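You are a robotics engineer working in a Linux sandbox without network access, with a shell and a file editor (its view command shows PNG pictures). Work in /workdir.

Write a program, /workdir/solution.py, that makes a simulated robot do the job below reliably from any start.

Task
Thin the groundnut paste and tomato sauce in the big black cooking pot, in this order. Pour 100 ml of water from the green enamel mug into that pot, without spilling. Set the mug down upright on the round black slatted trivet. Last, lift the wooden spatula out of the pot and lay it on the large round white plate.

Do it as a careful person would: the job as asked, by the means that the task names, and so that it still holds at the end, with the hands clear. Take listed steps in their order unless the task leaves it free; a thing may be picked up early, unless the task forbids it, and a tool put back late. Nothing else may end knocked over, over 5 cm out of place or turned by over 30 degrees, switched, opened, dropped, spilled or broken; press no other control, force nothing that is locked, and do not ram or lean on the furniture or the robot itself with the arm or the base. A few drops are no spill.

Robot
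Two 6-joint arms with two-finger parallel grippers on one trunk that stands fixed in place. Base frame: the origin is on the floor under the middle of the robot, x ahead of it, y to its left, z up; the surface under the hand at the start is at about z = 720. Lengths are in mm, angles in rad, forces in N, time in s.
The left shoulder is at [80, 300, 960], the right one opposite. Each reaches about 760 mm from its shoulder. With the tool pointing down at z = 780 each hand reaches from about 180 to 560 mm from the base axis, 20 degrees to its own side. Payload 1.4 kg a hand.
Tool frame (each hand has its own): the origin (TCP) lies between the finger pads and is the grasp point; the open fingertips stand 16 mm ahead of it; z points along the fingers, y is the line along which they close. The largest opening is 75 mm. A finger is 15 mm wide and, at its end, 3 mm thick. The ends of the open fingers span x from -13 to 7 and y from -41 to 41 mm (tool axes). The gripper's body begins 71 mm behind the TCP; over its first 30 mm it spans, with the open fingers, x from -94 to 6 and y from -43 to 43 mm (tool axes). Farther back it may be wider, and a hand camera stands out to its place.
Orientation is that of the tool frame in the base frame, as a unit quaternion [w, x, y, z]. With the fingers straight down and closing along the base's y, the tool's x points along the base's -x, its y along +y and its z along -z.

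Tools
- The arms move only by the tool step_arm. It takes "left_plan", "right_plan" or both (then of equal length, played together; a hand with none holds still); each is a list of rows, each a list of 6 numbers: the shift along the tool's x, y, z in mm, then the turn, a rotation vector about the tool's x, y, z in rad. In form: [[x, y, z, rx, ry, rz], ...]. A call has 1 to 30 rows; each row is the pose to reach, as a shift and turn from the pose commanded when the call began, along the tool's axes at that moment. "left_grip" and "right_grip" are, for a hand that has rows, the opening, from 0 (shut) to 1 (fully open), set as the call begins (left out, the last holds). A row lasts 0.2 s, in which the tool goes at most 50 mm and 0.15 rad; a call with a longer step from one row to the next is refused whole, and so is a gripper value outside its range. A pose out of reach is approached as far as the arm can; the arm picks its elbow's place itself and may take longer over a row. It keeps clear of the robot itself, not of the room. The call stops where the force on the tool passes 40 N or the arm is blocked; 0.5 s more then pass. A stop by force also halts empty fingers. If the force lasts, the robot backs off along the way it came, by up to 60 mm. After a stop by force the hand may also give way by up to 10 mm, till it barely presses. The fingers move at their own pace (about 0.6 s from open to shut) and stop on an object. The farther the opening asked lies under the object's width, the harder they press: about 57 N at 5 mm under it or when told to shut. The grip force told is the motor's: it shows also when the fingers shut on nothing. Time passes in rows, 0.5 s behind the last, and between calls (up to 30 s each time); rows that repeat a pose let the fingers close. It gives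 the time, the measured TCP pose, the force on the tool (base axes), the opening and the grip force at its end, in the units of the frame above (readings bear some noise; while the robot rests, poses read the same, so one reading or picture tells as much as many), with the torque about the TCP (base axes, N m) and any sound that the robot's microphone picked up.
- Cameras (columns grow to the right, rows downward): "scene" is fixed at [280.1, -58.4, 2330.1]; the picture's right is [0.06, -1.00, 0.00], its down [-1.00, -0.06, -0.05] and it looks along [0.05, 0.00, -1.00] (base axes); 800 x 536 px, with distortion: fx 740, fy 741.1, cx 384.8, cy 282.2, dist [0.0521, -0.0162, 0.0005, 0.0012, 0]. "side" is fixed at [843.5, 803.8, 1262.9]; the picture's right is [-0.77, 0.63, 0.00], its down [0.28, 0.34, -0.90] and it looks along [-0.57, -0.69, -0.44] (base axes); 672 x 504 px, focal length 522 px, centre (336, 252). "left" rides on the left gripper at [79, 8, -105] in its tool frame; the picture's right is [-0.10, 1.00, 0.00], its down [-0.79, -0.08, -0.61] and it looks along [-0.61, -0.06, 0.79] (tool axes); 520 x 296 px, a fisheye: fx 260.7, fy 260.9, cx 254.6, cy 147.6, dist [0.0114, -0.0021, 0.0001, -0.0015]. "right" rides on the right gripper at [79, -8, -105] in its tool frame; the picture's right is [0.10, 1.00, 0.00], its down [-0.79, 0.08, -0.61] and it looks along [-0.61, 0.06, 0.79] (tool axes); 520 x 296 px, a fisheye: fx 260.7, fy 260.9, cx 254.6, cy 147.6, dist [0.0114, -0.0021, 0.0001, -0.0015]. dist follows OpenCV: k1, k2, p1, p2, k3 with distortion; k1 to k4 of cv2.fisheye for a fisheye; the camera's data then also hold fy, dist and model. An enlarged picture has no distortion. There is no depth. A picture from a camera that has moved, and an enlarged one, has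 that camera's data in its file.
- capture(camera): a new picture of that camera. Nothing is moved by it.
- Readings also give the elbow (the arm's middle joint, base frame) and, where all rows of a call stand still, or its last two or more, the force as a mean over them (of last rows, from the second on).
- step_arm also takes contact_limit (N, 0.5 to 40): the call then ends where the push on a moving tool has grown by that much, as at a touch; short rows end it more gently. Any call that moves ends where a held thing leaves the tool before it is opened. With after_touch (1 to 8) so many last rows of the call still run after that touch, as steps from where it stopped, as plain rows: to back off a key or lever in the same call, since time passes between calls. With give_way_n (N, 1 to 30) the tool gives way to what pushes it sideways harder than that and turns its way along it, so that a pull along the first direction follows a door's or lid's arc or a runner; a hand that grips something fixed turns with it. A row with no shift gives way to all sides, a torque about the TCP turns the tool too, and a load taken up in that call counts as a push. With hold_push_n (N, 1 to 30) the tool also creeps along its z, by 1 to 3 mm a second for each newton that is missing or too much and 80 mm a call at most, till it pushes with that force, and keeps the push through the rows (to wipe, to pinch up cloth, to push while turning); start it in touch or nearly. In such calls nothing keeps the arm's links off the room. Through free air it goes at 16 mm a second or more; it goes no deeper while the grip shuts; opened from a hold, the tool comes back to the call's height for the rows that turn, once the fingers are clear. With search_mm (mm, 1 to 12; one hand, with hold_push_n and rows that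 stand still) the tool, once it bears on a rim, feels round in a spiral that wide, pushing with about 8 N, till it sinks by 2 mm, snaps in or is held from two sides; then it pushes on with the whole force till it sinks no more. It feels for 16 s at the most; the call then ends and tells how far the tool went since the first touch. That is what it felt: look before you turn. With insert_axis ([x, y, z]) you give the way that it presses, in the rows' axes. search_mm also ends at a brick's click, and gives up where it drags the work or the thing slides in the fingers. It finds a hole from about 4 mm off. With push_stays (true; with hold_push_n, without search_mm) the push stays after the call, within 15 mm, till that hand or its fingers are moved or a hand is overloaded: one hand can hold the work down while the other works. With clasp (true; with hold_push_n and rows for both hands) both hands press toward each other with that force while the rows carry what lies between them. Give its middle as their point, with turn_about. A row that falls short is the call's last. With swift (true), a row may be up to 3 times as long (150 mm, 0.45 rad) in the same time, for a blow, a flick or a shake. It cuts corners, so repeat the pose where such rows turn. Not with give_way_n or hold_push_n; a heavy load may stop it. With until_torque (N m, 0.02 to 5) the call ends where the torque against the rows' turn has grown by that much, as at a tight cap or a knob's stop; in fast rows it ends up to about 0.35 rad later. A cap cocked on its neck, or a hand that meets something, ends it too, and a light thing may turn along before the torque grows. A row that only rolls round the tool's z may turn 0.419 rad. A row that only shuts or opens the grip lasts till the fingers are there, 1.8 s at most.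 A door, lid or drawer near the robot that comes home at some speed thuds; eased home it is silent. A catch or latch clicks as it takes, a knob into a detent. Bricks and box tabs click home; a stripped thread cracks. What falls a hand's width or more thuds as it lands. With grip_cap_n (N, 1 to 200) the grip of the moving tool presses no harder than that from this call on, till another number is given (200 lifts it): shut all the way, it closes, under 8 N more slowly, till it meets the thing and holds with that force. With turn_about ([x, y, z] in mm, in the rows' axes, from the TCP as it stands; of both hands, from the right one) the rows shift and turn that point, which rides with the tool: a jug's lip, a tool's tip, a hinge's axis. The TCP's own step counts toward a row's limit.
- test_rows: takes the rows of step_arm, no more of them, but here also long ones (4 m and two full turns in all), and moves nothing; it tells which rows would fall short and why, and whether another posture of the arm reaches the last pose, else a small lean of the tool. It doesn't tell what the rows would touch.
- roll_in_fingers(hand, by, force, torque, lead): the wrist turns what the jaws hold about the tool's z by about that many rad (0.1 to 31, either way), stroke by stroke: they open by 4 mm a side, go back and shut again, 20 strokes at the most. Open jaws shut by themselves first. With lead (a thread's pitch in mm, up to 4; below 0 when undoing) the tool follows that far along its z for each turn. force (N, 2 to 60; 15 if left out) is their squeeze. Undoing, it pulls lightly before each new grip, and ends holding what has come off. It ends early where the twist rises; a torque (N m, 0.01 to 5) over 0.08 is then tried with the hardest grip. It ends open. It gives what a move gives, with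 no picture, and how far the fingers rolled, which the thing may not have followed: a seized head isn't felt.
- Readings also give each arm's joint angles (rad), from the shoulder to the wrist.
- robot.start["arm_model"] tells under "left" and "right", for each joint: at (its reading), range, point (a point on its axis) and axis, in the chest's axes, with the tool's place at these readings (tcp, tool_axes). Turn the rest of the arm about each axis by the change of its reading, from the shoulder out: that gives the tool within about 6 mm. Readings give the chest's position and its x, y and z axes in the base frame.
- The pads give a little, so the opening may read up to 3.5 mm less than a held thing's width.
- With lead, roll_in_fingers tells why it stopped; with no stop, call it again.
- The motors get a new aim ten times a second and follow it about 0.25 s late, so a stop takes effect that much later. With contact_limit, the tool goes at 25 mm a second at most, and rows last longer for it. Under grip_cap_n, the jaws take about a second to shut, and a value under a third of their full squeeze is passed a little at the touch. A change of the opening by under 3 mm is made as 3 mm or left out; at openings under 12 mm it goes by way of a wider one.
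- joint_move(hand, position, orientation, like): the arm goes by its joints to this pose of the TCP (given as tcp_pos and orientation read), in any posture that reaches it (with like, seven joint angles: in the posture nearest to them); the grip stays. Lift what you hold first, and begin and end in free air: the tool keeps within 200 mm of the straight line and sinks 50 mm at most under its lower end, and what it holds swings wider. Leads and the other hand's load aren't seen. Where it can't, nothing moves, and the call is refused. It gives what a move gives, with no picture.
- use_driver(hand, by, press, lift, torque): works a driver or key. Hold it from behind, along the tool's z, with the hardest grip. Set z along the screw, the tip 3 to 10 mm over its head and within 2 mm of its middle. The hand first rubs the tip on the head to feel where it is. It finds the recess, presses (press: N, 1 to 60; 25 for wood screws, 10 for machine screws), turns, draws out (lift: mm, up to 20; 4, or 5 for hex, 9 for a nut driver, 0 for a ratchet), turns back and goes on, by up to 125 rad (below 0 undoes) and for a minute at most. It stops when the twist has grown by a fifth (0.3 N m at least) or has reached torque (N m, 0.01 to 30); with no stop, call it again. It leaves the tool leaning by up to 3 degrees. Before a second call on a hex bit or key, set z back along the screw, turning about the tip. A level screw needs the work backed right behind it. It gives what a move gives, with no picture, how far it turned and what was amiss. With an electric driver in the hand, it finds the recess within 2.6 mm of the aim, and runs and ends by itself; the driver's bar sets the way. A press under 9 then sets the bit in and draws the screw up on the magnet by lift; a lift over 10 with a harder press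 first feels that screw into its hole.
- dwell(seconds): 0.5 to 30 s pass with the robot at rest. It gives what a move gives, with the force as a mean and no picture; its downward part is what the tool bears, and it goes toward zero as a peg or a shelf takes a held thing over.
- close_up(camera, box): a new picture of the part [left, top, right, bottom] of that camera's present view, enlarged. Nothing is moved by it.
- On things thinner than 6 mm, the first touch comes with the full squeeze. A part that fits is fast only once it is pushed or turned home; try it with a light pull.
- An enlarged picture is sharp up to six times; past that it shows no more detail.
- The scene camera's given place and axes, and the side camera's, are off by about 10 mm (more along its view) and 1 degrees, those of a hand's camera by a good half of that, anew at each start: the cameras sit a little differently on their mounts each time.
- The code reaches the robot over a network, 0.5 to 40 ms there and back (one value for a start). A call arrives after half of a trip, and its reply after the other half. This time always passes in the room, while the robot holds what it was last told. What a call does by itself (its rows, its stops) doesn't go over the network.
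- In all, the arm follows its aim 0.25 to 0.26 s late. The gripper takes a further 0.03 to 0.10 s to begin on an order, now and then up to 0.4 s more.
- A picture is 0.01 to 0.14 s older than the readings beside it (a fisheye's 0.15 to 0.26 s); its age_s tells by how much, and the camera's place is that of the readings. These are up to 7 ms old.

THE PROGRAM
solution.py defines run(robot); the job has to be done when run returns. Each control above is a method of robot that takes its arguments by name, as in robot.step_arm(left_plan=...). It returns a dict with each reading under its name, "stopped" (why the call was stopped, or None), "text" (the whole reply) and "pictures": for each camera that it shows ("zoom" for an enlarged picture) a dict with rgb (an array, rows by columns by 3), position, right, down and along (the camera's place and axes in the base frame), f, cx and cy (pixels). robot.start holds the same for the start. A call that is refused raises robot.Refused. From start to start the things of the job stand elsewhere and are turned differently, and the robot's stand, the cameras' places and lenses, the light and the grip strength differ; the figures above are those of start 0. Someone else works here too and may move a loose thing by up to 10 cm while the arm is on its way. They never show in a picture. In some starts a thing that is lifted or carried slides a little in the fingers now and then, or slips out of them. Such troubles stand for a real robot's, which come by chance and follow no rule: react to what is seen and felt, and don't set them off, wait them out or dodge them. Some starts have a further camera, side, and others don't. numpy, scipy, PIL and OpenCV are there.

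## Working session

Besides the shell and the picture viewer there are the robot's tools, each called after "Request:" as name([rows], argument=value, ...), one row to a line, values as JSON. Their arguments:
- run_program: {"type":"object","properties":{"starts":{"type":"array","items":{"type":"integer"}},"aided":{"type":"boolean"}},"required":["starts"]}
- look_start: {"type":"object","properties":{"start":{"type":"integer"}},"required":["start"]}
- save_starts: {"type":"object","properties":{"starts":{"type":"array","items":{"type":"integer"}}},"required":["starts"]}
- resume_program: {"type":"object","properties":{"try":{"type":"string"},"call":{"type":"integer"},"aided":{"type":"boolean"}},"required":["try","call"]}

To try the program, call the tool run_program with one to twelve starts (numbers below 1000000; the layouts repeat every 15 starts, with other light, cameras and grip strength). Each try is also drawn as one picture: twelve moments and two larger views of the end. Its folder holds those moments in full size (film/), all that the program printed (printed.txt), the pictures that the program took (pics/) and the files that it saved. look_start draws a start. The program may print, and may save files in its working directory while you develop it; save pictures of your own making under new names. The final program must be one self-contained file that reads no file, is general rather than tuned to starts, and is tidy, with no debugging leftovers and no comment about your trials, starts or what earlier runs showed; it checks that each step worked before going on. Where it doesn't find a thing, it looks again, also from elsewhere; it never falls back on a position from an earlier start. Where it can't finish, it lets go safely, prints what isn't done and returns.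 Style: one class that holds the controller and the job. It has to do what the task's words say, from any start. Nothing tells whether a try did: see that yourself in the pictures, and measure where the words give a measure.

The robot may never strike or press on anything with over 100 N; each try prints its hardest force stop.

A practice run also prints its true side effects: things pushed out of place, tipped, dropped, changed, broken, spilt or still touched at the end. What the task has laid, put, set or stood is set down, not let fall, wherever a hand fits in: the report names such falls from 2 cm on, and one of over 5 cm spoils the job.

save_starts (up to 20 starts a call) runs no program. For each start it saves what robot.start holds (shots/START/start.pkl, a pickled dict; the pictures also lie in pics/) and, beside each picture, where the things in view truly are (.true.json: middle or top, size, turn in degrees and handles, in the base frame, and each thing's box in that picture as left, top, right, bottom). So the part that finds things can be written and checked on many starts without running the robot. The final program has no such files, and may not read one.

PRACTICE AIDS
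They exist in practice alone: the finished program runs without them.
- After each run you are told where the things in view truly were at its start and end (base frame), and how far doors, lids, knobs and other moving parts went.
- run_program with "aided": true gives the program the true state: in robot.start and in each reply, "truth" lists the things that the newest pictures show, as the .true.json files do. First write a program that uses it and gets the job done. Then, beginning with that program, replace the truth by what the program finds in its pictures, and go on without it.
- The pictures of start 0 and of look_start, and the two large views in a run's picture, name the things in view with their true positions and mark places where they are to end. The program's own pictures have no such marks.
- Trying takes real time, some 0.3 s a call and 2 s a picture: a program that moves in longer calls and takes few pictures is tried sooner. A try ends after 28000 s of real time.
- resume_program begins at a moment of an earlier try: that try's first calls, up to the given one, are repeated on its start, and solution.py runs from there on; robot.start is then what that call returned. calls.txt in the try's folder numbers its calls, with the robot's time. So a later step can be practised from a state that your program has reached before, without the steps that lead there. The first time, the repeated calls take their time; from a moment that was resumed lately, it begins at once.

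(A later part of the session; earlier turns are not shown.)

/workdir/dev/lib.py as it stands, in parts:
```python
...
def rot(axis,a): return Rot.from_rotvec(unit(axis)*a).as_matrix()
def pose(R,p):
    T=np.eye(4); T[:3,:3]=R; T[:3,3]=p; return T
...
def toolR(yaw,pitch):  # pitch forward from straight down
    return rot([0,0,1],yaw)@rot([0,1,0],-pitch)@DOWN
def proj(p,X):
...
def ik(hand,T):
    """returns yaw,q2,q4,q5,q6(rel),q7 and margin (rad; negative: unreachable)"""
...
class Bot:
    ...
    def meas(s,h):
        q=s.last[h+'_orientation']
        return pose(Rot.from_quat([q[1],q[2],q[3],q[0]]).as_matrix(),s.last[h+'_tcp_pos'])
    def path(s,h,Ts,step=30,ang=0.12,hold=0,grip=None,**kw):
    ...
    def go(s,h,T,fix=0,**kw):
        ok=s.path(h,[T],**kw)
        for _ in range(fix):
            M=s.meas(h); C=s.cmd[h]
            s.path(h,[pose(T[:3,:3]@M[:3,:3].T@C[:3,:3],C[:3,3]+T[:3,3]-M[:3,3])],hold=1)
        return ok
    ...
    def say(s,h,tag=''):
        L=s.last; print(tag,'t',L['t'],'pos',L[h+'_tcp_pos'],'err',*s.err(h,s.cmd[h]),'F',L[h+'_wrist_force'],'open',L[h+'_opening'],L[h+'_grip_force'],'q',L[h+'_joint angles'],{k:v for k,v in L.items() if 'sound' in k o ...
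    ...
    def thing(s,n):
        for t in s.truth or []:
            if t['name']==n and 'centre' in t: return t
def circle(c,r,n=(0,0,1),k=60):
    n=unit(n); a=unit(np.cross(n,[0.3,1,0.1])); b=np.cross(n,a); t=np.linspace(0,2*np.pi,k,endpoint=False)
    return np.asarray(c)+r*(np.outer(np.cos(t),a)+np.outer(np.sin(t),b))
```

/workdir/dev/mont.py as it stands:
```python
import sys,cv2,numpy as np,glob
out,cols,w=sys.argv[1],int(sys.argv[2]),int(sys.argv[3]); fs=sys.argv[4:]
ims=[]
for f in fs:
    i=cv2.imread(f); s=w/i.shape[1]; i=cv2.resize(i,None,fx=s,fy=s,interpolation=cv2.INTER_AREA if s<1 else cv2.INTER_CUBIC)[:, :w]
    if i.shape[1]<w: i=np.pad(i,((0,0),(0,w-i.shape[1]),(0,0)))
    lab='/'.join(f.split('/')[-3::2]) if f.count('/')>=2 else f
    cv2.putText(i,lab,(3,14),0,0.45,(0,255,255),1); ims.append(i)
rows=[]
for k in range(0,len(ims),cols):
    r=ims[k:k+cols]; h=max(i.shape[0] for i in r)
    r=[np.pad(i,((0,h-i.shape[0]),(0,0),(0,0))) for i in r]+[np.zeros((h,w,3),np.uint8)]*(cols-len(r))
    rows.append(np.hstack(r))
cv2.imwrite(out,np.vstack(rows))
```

View /workdir/view/a.png

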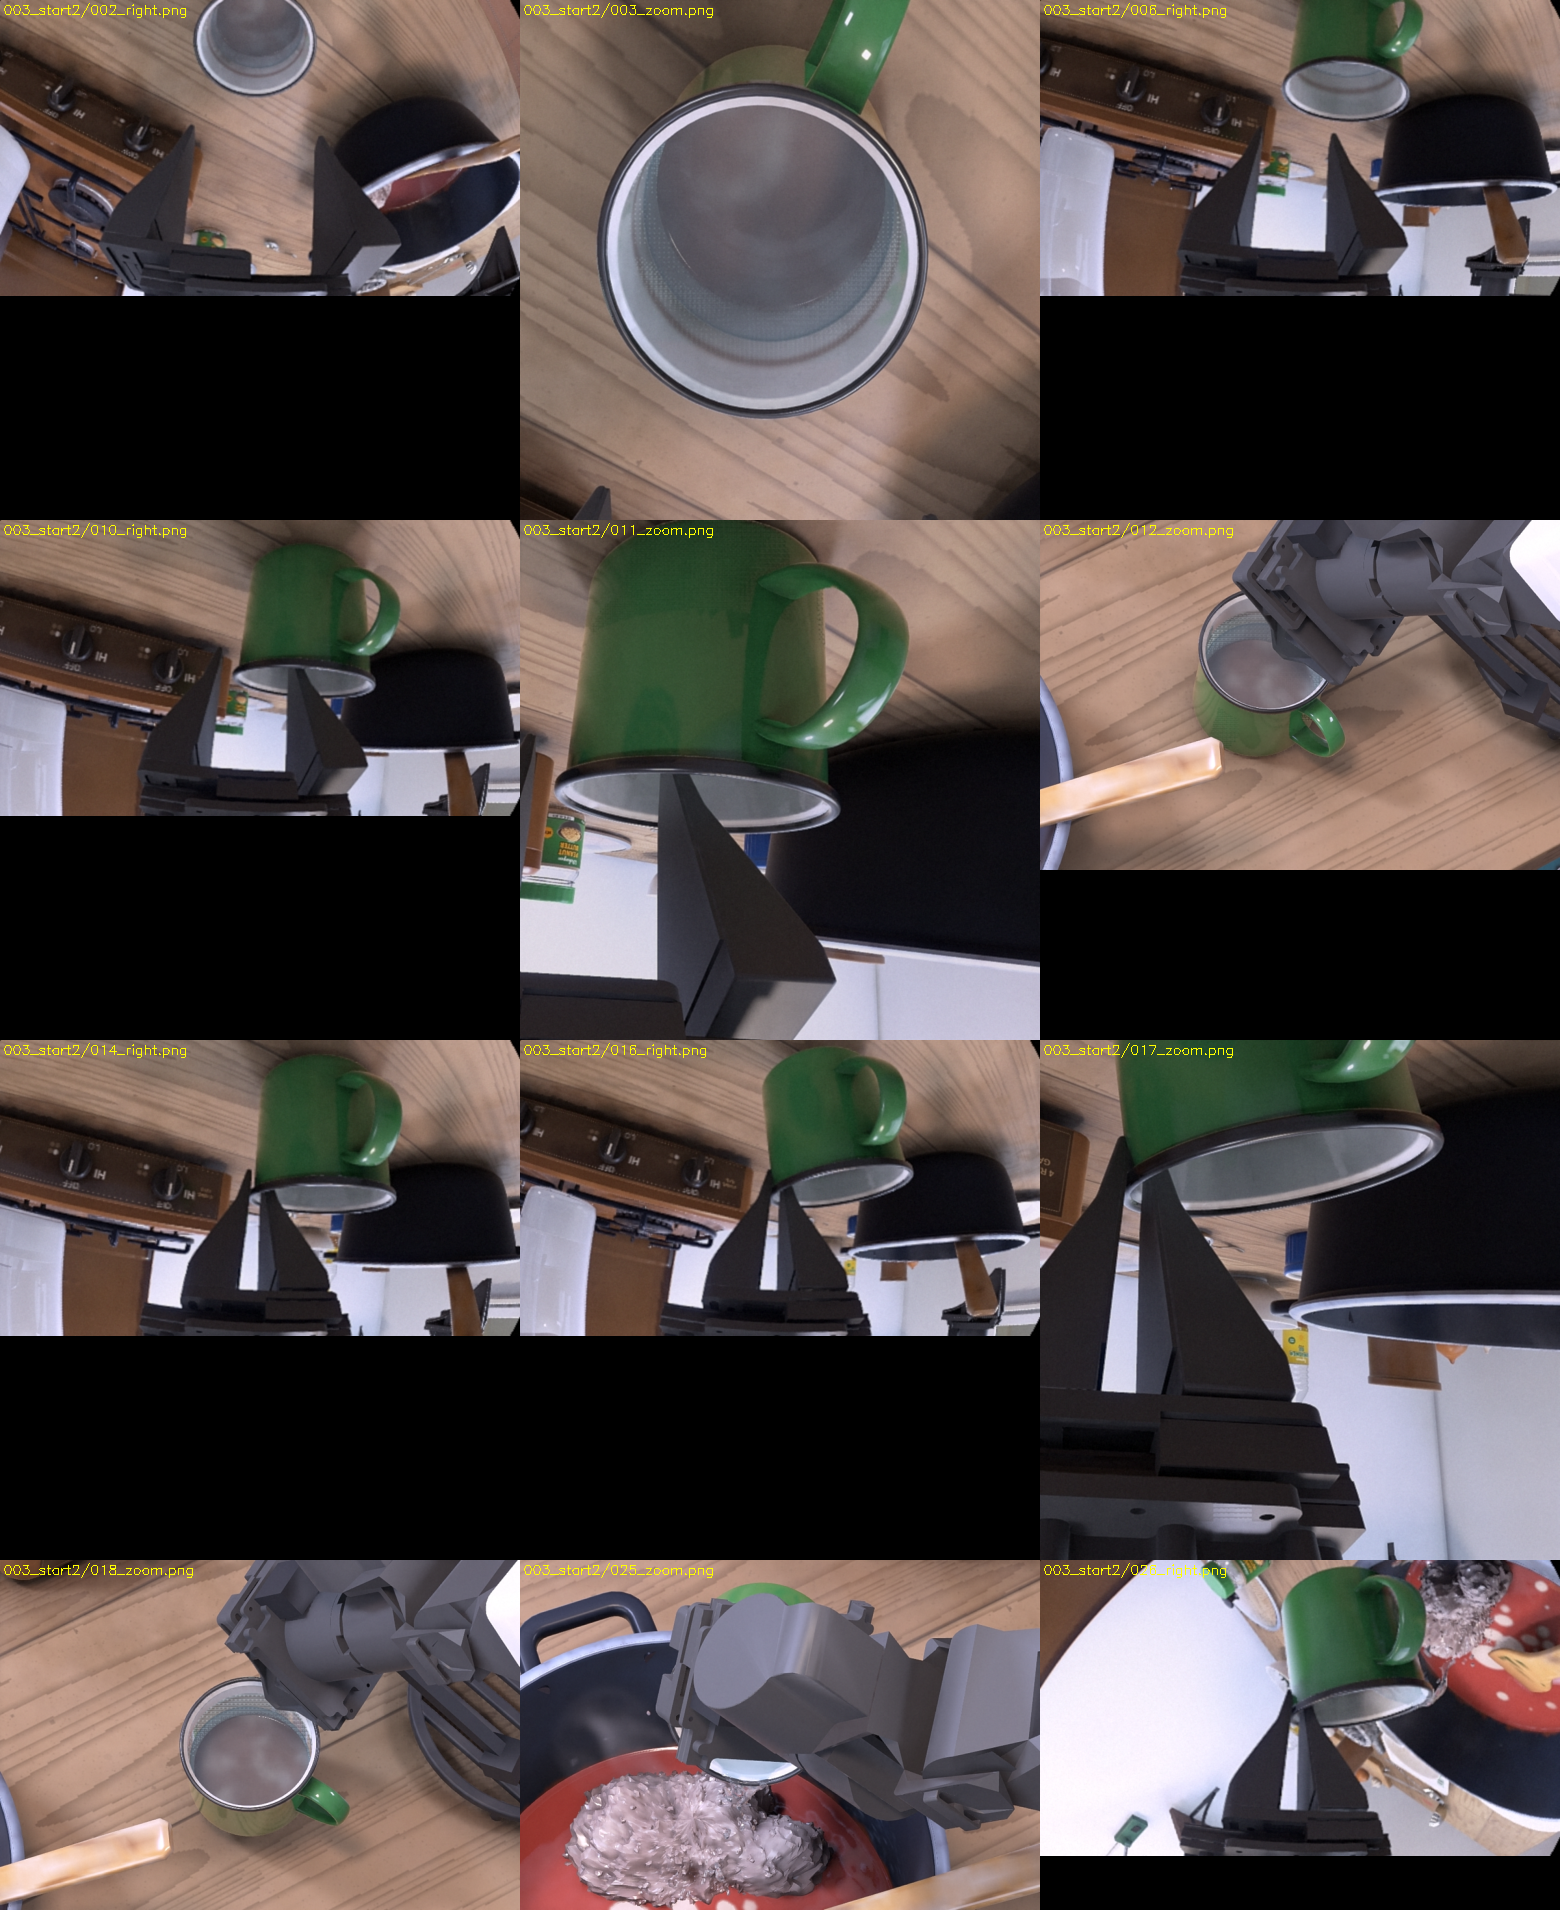

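View /workdir/view/b.png

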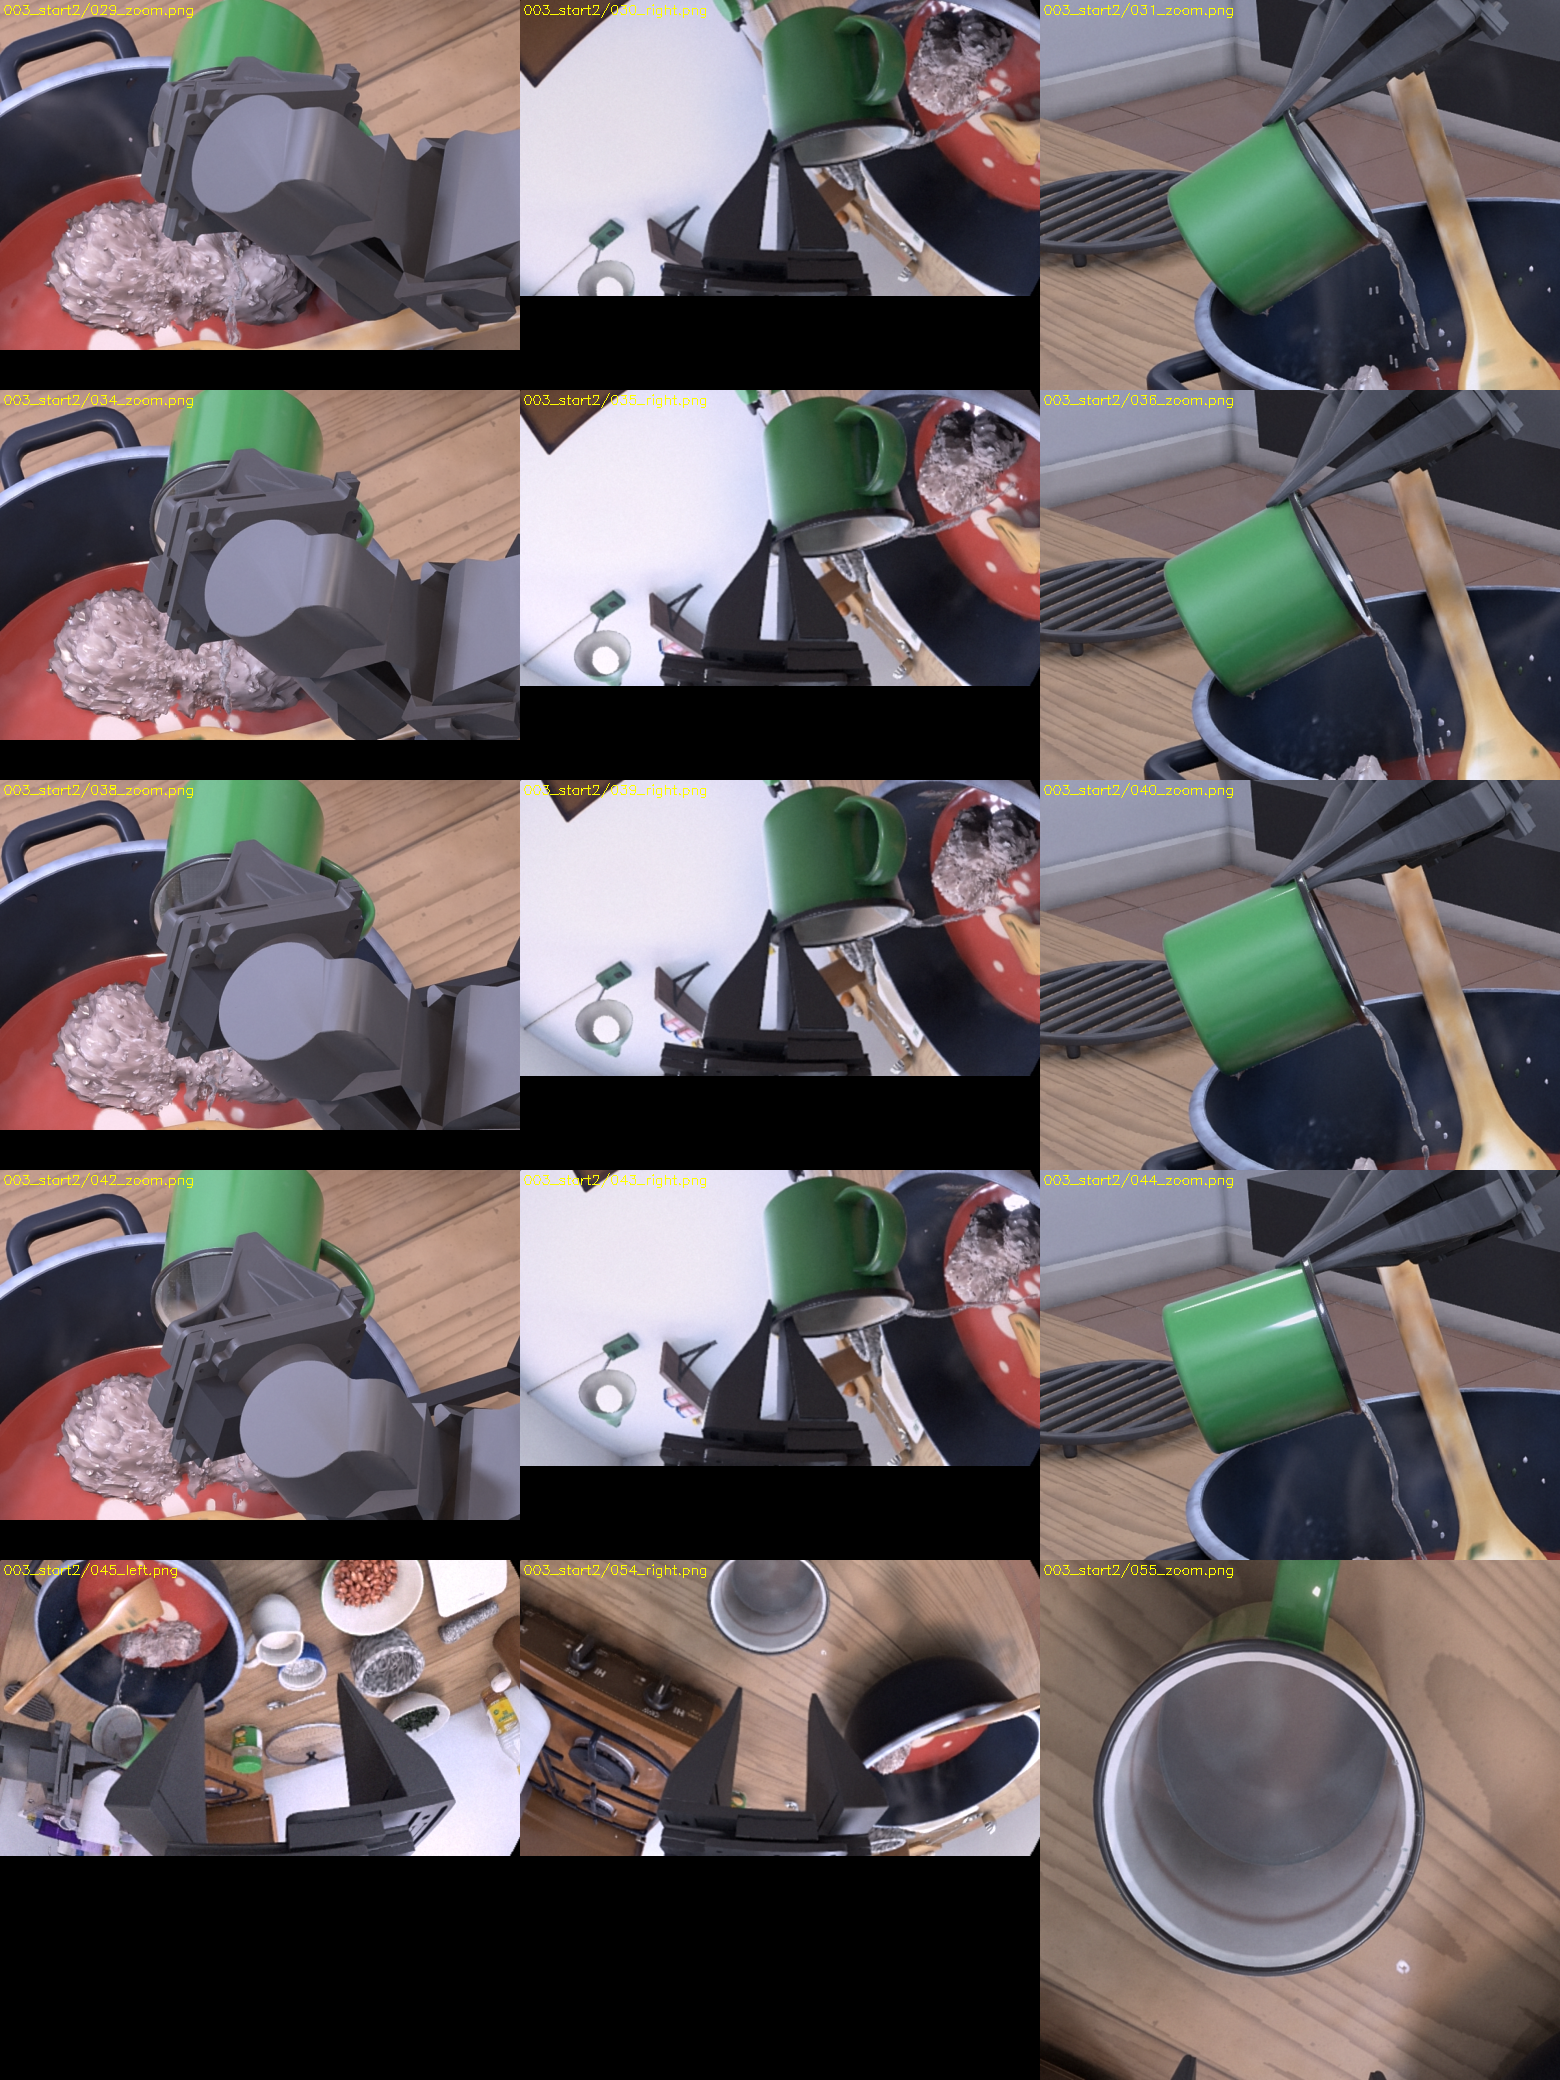

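```bash
cd /workdir; cat >> dev/lib.py <<'E'
def rays(p,uv):
    uv=np.atleast_2d(np.asarray(uv,float)); x=(uv[:,0]-p['cx'])/p['f']; y=(uv[:,1]-p['cy'])/p.get('fy',p['f'])
    if p.get('model')=='fisheye':
        td=np.hypot(x,y)+1e-9; th=td.copy(); k=p['dist']
        for _ in range(6): th=td/(1+k[0]*th**2+k[1]*th**4+k[2]*th**6+k[3]*th**8)
        c=np.stack([np.sin(th)*x/td,np.sin(th)*y/td,np.cos(th)],-1)
    else:
        if p.get('model')=='radial':
            x,y=cv2.undistortPoints(np.stack([x,y],-1)[:,None],np.eye(3),np.asarray(p['dist'],float))[:,0].T
        c=np.stack([x,y,np.ones_like(x)],-1); c/=np.linalg.norm(c,axis=1,keepdims=True)
    return c@np.array([p['right'],p['down'],p['along']])
def onplane(p,uv,z):
    d=rays(p,uv); return p['position']+d*((z-p['position'][2])/d[:,2])[:,None]
E
cat > dev/io_.py <<'E'
import json,pickle,glob,cv2,numpy as np
def load(f):
    p=json.load(open(f.replace('.png','.json')))
    p={k:(np.array(v,float) if isinstance(v,list) else v) for k,v in p.items()}
    p['rgb']=cv2.imread(f)[...,::-1].copy(); return p
def start(s): return pickle.load(open(f'/workdir/shots/{s}/start.pkl','rb'))
def truth(s):
    th={}
    for f in glob.glob(f'/workdir/shots/{s}/pics/*.true.json'):
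        for t in json.load(open(f))['things']:
            if 'centre' in t: th[t['name']]=t
    return th
E
cd dev; cat > t_jug.py <<'E'
from lib import *; from io_ import *
def tri(obs):
    A=np.zeros((3,3));b=np.zeros(3)
    for s,uv in obs:
        p=start(s)['pictures']['scene']; d=rays(p,uv)[0]; o=p['position']-np.r_[truth(s)['plastic jug']['centre'][:2],0]
        M=np.eye(3)-np.outer(d,d); A+=M;b+=M@o
    return np.linalg.solve(A,b)
print('handle outer top',tri([(0,(588,179)),(1,(356,62)),(7,(142,368)),(6,(507,123)),(8,(540,82))]))
print('beam',onplane(start(0)['pictures']['scene'],[(135,370),(578,400),(127,492)],900))
for s in (0,2,7):
  print(s,onplane(start(s)['pictures']['scene'],{0:[(135,365),(578,400),(127,492)],2:[(299,444)],7:[(230,106)]}[s],900))
# fingertip nominal projections
p=start(0)['pictures']['right']; b=start(0)
q=b['right_orientation'];R=Rot.from_quat([q[1],q[2],q[3],q[0]]).as_matrix()
for x in (-13,-3,7):
  print(x,proj(p,np.array(b['right_tcp_pos'])+np.array([[x,-37.5,16],[x,37.5,16]])@R.T).ravel())
E
python3 t_jug.py; cd ..; python3 dev/mont.py view/a.png 4 400 $(for s in 0 1 2 3 4 5 6 7 8 9 10 11; do echo shots/$s/pics/000_right.png; done) shots/{3,5,9,12}/pics/000_side.png
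```

```text
handle outer top [-108.89   34.02  991.34]
beam [[ 162.88  413.62  900.  ]
 [ 153.59 -434.76  900.  ]
 [ -65.71  410.21  900.  ]]
0 [[ 172.35  414.37  900.  ]
 [ 153.59 -434.76  900.  ]
 [ -65.71  410.21  900.  ]]
2 [[172.57 433.94 900.  ]]
7 [[ 178.65 -348.63  900.  ]]
-13 [189.96 142.   315.95 151.85]
-3 [189.11 127.75 319.98 138.39]
7 [188.32 112.39 324.2  123.91]
```

View /workdir/view/a.png

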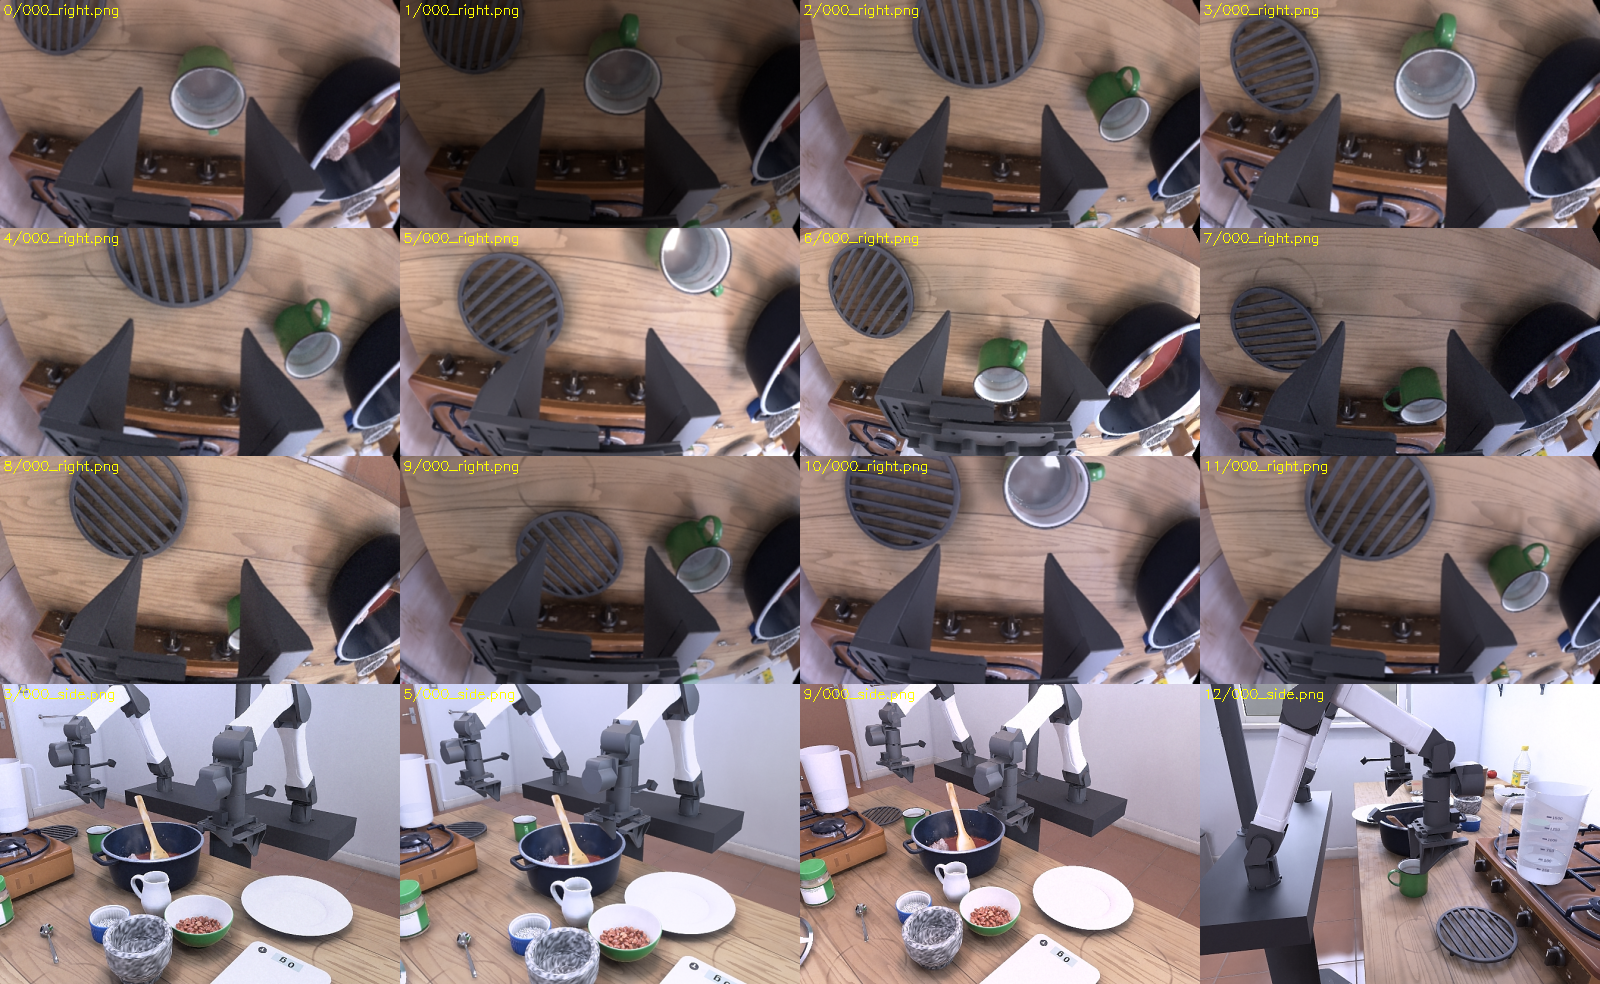

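```bash
cd /workdir/dev; cat > t_obs.py <<'E'
from lib import *; from io_ import *
s=start(0); p0=s['pictures']['left']
q=s['left_orientation'];R0=Rot.from_quat([q[1],q[2],q[3],q[0]]).as_matrix()
Rc=R0.T@np.array([p0['right'],p0['down'],p0['along']]).T; tc=R0.T@(p0['position']-s['left_tcp_pos']); print(Rc,tc)
mask=np.zeros((296,520),np.uint8)
cv2.fillPoly(mask,[np.array([(200,105),(205,240),(310,240),(315,105),(420,225),(440,296),(80,296),(90,225)],np.int32)],1)
mask=cv2.dilate(mask,np.ones((15,15),np.uint8)); mask[:6]=1; mask[:,:15]=1; mask[:,-15:]=1; mask[-6:]=1
def vis(T,X):
    C=T[:3,:3]@Rc; p=dict(p0,position=T[:3,:3]@tc+T[:3,3],right=C[:,0],down=C[:,1],along=C[:,2])
    uv=proj(p,X); u=np.clip(uv[:,0],0,519).astype(int); v=np.clip(uv[:,1],0,295).astype(int)
    return 1-mask[v,u].mean(), uv.mean(0)
for off in [(20,300,1080),(40,260,1080),(0,330,1120)]:
  res=[]
  for yaw in range(-100,30,10):
    for al in range(0,70,10):
      for ro in range(-60,61,15):
        ms=[];vs=[];vm=[]
        R=toolR(np.radians(yaw),np.radians(al))@rot([0,0,1],np.radians(ro))
        for pot in [(480,204),(530,18),(430,16),(430,136)]:
            C=np.array([pot[0]+off[0],pot[1]+off[1],off[2]]); T=pose(R,C-R@tc)
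            ms.append(ik('left',T)[1])
        vp,up=vis(T,circle([*pot,840],140)); m=np.array([pot[0]+30,pot[1]-65,925]); vm,um=vis(T,np.r_[circle(m,65,[0,1,.7]),circle(m,30,[0,1,.7])])
        if min(ms)>0.1 and vm>0.98: res.append((round(vp,2),round(min(ms),2),yaw,al,ro,up,um,T[:3,3]-[*pot,0]))
  res.sort(key=lambda r:-r[0]); print(off)
  for r in res[:6]: print('  ',r)
E
python3 t_obs.py
```

```text
[[-0.1  -0.79 -0.61]
 [ 1.   -0.08 -0.06]
 [-0.   -0.61  0.79]] [  80.84    7.86 -105.87]
(20, 300, 1080)
   (np.float64(0.47), np.float64(0.21), -30, 50, 30, array([41.3 , 66.89]), array([ 75.45, 144.27]), array([ 103.41,  197.32, 1062.57]))
   (np.float64(0.42), np.float64(0.4), -50, 60, 30, array([81.22, 24.34]), array([130.28,  86.31]), array([  64. ,  174.1, 1084.3]))
   (np.float64(0.38), np.float64(0.53), -40, 60, 30, array([46.87, 39.51]), array([ 91.87, 106.34]), array([  85.19,  183.65, 1084.3 ]))
   (np.float64(0.23), np.float64(0.21), -40, 60, 15, array([ 37.52, -10.48]), array([63.03, 67.18]), array([ 101.04,  194.78, 1092.93]))
(40, 260, 1080)
   (np.float64(0.37), np.float64(0.21), -60, 60, 30, array([92.44, -0.83]), array([150.5 ,  62.33]), array([  61.46,  128.37, 1084.3 ]))
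   (np.float64(0.33), np.float64(0.38), -50, 60, 30, array([59.88, 14.08]), array([112.85,  82.48]), array([  84. ,  134.1, 1084.3]))
   (np.float64(0.3), np.float64(0.35), -40, 60, 30, array([27.28, 27.23]), array([ 74.67, 101.67]), array([ 105.19,  143.65, 1084.3 ]))
(0, 330, 1120)
   (np.float64(0.63), np.float64(0.66), -30, 60, 45, array([46.48, 90.04]), array([ 95.54, 143.52]), array([  70.39,  216.94, 1111.76]))
   (np.float64(0.57), np.float64(0.11), -40, 50, 30, array([87.85, 48.07]), array([121.73, 112.04]), array([  64.31,  214.39, 1102.57]))
   (np.float64(0.52), np.float64(0.58), -20, 60, 45, array([ 15.57, 108.23]), array([ 61.23, 167.79]), array([  88.95,  230.88, 1111.76]))
   (np.float64(0.47), np.float64(0.13), -30, 50, 30, array([53.41, 56.96]), array([ 82.39, 125.75]), array([  83.41,  227.32, 1102.57]))
   (np.float64(0.38), np.float64(0.25), -40, 60, 30, array([57.67, 26.99]), array([96.45, 87.09]), array([  65.19,  213.65, 1124.3 ]))
   (np.float64(0.33), np.float64(0.33), -30, 60, 30, array([23.6 , 40.69]), array([ 58.12, 105.73]), array([  84.4 ,  226.74, 1124.3 ]))
```

```bash
cd /workdir/dev; sed -i 's/for off in \[.*\]:/for off in [(-60,280,1040),(-100,260,1060),(-100,300,1040),(-140,260,1080),(-60,330,1040),(-40,300,1010)]:/; s/range(-100,30,10)/range(-90,10,10)/; s/range(0,70,10)/range(0,60,5)/; s/range(-60,61,15)/range(-30,61,15)/; s/res\[:6\]/res[:4]/' t_obs.py; python3 t_obs.py | sed 's/np.float64//g; s/array//g'
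```

```text
[[-0.1  -0.79 -0.61]
 [ 1.   -0.08 -0.06]
 [-0.   -0.61  0.79]] [  80.84    7.86 -105.87]
(-60, 280, 1040)
   ((0.8), (0.44), -50, 30, 30, ([222.13, 105.52]), ([256.93, 184.51]), ([-25.36, 165.26, 981.36]))
   ((0.67), (0.17), -50, 45, 45, ([207.01,  69.14]), ([264.74, 132.1 ]), ([ -36.47,  154.39, 1001.63]))
   ((0.67), (0.16), -40, 50, 60, ([187.94,  96.53]), ([256.72, 147.34]), ([-28.85, 157.34, 997.7 ]))
   ((0.63), (0.18), -60, 45, 30, ([218.75,  40.81]), ([265.57, 111.91]), ([ -40.1 ,  151.09, 1011.87]))
(-100, 260, 1060)
   ((0.72), (0.4), -30, 45, 60, ([193.28,  94.67]), ([253.97, 155.4 ]), ([ -51.55,  146.65, 1008.91]))
   ((0.7), (0.23), -30, 25, -15, ([109.6 ,  44.04]), ([ 67.73, 129.02]), ([  8.3 , 212.87, 997.91]))
   ((0.68), (0.44), -40, 40, 45, ([212.08,  71.24]), ([260.74, 141.84]), ([ -57.9 ,  142.8 , 1012.08]))
   ((0.68), (0.48), -30, 35, 0, ([123.86,  35.15]), ([105.92, 124.48]), ([   6.01,  189.73, 1019.65]))
(-100, 300, 1040)
   ((0.9), (0.24), -60, 35, 15, ([245.24,  78.81]), ([267.29, 154.01]), ([-63.18, 179.2 , 996.9 ]))
   ((0.85), (0.3), -40, 45, 45, ([203.07,  87.62]), ([250.51, 149.73]), ([ -55.01,  180.38, 1001.63]))
   ((0.83), (0.3), -40, 40, 45, ([218.95,  99.97]), ([264.03, 164.27]), ([-57.9 , 182.8 , 992.08]))
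   ((0.78), (0.33), -50, 40, 30, ([224.55,  75.45]), ([259.44, 145.41]), ([ -59.9 ,  178.74, 1001.38]))
(-140, 260, 1080)
   ((0.83), (0.53), -30, 30, 45, ([234.82,  99.59]), ([268.32, 173.24]), ([ -86.81,  156.87, 1014.12]))
   ((0.82), (0.16), -60, 25, 0, ([258.79,  86.53]), ([260.63, 167.26]), ([ -87.8 ,  153.87, 1018.22]))
   ((0.8), (0.27), -50, 25, 15, ([252.99,  90.6 ]), ([265.  , 170.54]), ([ -88.78,  154.6 , 1016.19]))
   ((0.8), (0.41), -40, 30, 30, ([237.62,  82.03]), ([261.49, 159.05]), ([ -85.97,  153.01, 1021.36]))
(-60, 330, 1040)
   ((0.73), (0.2), -30, 30, 0, ([77.36, 79.3 ]), ([ 65.4, 161.1]), ([ 42.54, 261.73, 988.74]))
   ((0.72), (0.29), -40, 40, 0, ([107.22,  51.78]), ([105.48, 130.66]), ([  34.52,  240.43, 1010.87]))
   ((0.68), (0.12), -30, 25, 0, ([80.77, 97.21]), ([ 66.58, 178.74]), ([ 38.27, 264.19, 978.22]))
   ((0.68), (0.44), -20, 35, 15, ([62.08, 94.92]), ([ 64.42, 177.65]), ([ 45.85, 261.13, 996.9 ]))
(-40, 300, 1010)
   ((0.82), (0.12), -50, 45, 45, ([207.36,  99.95]), ([264.52, 159.96]), ([-16.47, 174.39, 971.63]))
   ((0.75), (0.14), -60, 45, 30, ([214.12,  71.35]), ([260.75, 139.35]), ([-20.1 , 171.09, 981.87]))
   ((0.72), (0.12), -40, 50, 60, ([194.14, 126.77]), ([262.06, 174.69]), ([ -8.85, 177.34, 967.7 ]))
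   ((0.67), (0.16), -50, 35, -15, ([114.44,  52.  ]), ([ 98.49, 139.5 ]), ([ 51.43, 211.78, 969.24]))
```

```bash
cd /workdir; cat > dev/exp3.py <<'E'
LOG=[]
def rec(b,tag,p):
    LOG.append(dict(tag=tag,pic={k:v for k,v in p.items() if k!='rgb'},left=b.meas('left'),right=b.meas('right'),truth=b.truth,
        last={k:v for k,v in b.last.items() if k not in('pictures','arm_model','truth','text')},png=cv2.imencode('.png',p['rgb'])[1]))
    return p
d=np.radians
def sh(T,v):
    T=T.copy(); T[:3,3]+=v; return T
def run(robot):
    try: job(robot)
    finally: pickle.dump(LOG,open('log.pkl','wb'))
def job(robot):
    b=Bot(robot); b.truth=robot.start['truth']
    cap=lambda tag,c: rec(b,tag,b.cap(c))
    zoom=lambda tag,c,p,pts: rec(b,tag,b.zoom(c,p,pts))
    def polar(h,az,r,z,al): return pose(toolR(az,d(al)),[60+r*np.cos(az),(300 if h=='left' else -300)+r*np.sin(az),z])
    for h,s in(('right',-1),('left',1)):
        b.path(h,[polar(h,0,290,950,10)]+[polar(h,s*d(a),290,950,10) for a in(22,44,65)],step=45,ang=.14,hold=1)
    sc=cap('clear','scene'); T0=b.truth
    mug=np.array(b.thing('enamel mug')['centre']); pot=np.array(b.thing('black cooking pot')['centre']); tri=np.array(b.thing('trivet')['centre'])
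    pl=np.array(b.thing('dinner plate')['centre']); sp=b.thing('wooden spatula'); hy=d(b.thing('enamel mug')['yaw'])
    cap('clear_r','right'); cap('clear_l','left')
    rim=mug+[0,0,40]
    zoom('sc_mug','scene',sc,circle(rim,100)); zoom('sc_pot','scene',sc,circle(pot+[0,0,90],240))
    b.path('left',[polar('left',d(a),290,970,20) for a in(44,22)]+[pose(toolR(d(-55),d(35))@rot([0,0,1],d(20)),[pot[0]-60,pot[1]+182,997])],step=45,ang=.14,hold=1)
    pL=cap('obs','left'); zoom('obs_pot','left',pL,circle(pot+[0,0,60],160))
    az=np.arctan2(mug[1]+300,mug[0]-60); Y=rot([0,0,1],az)
    b.path('right',[polar('right',d(a),290,950,15) for a in(-44,-22,0)]+[pose(toolR(az,d(25)),rim+Y@[-18,-10,75])],step=45,ang=.14,hold=2)
    p=cap('look','right'); 
    m2=np.array(b.thing('enamel mug')['centre'])
    if np.linalg.norm(m2-mug)>3: print('MOVED',mug,m2); return
    zoom('look_z','right',p,circle(rim,62))
    rel=(hy-az+np.pi)%(2*np.pi)-np.pi
    best=min(range(-40,61,5),key=lambda y:abs(y-10)+10*max(0,45-abs((np.degrees(rel)-y+90+180)%360-180))+3*max(0,50-abs((np.degrees(rel)-y-100+180)%360-180)))
    yaw=az+d(best); print('az',np.degrees(az),'dyaw',best)
    M=pose(rot([0,0,1],yaw),rim); G=pose(rot([1,0,0],d(9))@toolR(0,d(35)),[0,-39,-10]); T=M@G
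    print('ik',ik('right',T))
    b.go('right',sh(T,[0,0,50]),grip=0.55,fix=1); p=cap('pre','right'); zoom('pre_z','right',p,circle(rim,62))
    b.go('right',T,step=10,fix=1); b.say('right','at'); p=cap('at','right')
    b.path('right',[],hold=6,grip=0); b.say('right','shut'); p=cap('shut','right'); print(b.thing('enamel mug'))
    b.go('right',sh(b.cmd['right'],[-5,0,60]),step=10,hold=2); b.say('right','lift'); p=cap('lift','right'); print(b.thing('enamel mug'))
    be=d(105); e=np.array([np.cos(be),np.sin(be),0]); ax=np.cross([0,0,1],e)
    Y2=rot([0,0,1],np.arctan2(pot[1]+250,pot[0]-60)-d(8)); lip=np.array([pot[0]+25,pot[1]-45,875.])
    def at(th,back=0):
        R=Y2@rot(ax,d(th)); return pose(R,lip+[0,0,80*np.cos(d(th))]-back*Y2@e-R@(e*41))@G
    b.path('right',[sh(T,[-20,0,175]),at(15,110),at(30,20)],step=15,ang=0.06,hold=2); b.say('right','over'); print(ik('right',b.cmd['right']))
    for th in (38,50,58):
        b.go('right',at(th),step=10,ang=0.03,hold=1); b.say('right','tilt%d'%th)
        if th==58: b.last=robot.dwell(seconds=4)
        c=(b.meas('right')@np.linalg.inv(G))[:3,3]
        zoom('pour%d_z'%th,'left',pL,np.r_[circle(c,75,[0,1,.5])]); print(b.thing('enamel mug'))
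    cap('pour_r','right'); cap('pour_l','left')
    b.path('right',[at(30,10)],step=15,ang=0.06,hold=5)
    az2=np.arctan2(tri[1]+300,tri[0]-60); P=pose(rot([0,0,1],az2),[tri[0]-10,tri[1],818])@G
    b.path('right',[at(10,110),sh(P,[-70,0,150]),sh(P,[-60,0,70])],step=20,ang=0.08,hold=2); cap('triv_hi','right'); cap('triv_sc','scene');print(b.thing('enamel mug'),b.thing('trivet'))
    b.go('right',sh(P,[0,0,30]),step=15,fix=1); b.say('right','above'); cap('triv_lo','right'); print(b.thing('enamel mug'))
    for k in range(6):
        b.go('right',sh(b.cmd['right'],[0,0,-10]),step=5); b.say('right','down')
    cap('set','right'); print(b.thing('enamel mug'))
    b.path('right',[],hold=5,grip=0.55); b.say('right','open')
    Y=rot([0,0,1],az2); rim=np.array([tri[0]-10,tri[1],818])
    b.path('right',[sh(P,[-15,0,50]),pose(toolR(az2,d(20)),rim+Y@[-10,-10,70])],hold=2)
    p=cap('after','right'); zoom('after_z','right',p,circle(rim,62)); print(b.thing('enamel mug'))
    b.path('right',[polar('right',az2,270,950,10),polar('right',d(-50),290,950,10)],step=45,grip=1)
    # spatula
    c=np.array(sp['centre']); ya=d(sp['yaw']); ti=d(sp['tilt']); s=np.array([-np.cos(ya)*np.cos(ti),-np.sin(ya)*np.cos(ti),np.sin(ti)])
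    g=c+55*s; al=-d(25); T=pose(toolR(ya,al),g); print('ik',ik('left',T),ik('left',sh(T,[0,0,70])))
    b.path('left',[pose(toolR(0,d(15)),[pot[0]-120,pot[1]+100,990]),pose(T[:3,:3],g-T[:3,2]*80)],step=40,ang=.14,hold=2); b.say('left','splook')
    cap('sp_look','left')
    b.go('left',pose(T[:3,:3],g-T[:3,2]*40),fix=1); cap('sp_pre','left')
    b.go('left',T,step=10,fix=1); cap('sp_at','left')
    b.path('left',[],hold=6,grip=0); b.say('left','shut'); print(b.thing('wooden spatula'))
    b.go('left',sh(T,[0,0,50]),step=10,hold=1); cap('sp_lift','left'); print(b.thing('wooden spatula'))
    Rf=toolR(ya,al+ti)
    b.go('left',pose(Rf,g+[0,0,60]),step=15,ang=.06,hold=5); b.say('left','flat'); cap('sp_flat','left'); print(b.thing('wooden spatula'))
    y2=d(50); P=pose(toolR(y2,al+ti),[pl[0]-85*np.cos(y2),pl[1]-85*np.sin(y2),752])
    b.path('left',[sh(P,[0,0,150]),sh(P,[0,0,50])],step=25,hold=2); b.say('left','overplate'); cap('sp_plate','left'); print(b.thing('wooden spatula'))
    for k in range(6):
        b.go('left',sh(b.cmd['left'],[0,0,-10]),step=5); b.say('left','down')
    b.path('left',[],hold=5,grip=0.7)
    b.path('left',[sh(P,[0,0,120])],hold=1); cap('sp_end','left');  print(b.thing('wooden spatula'))
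    b.path('left',[polar('left',d(40),290,950,10),polar('left',d(65),290,950,10)],step=45); cap('end','scene')
E
cat dev/lib.py dev/exp3.py > solution.py
```

```text
(no output)
```

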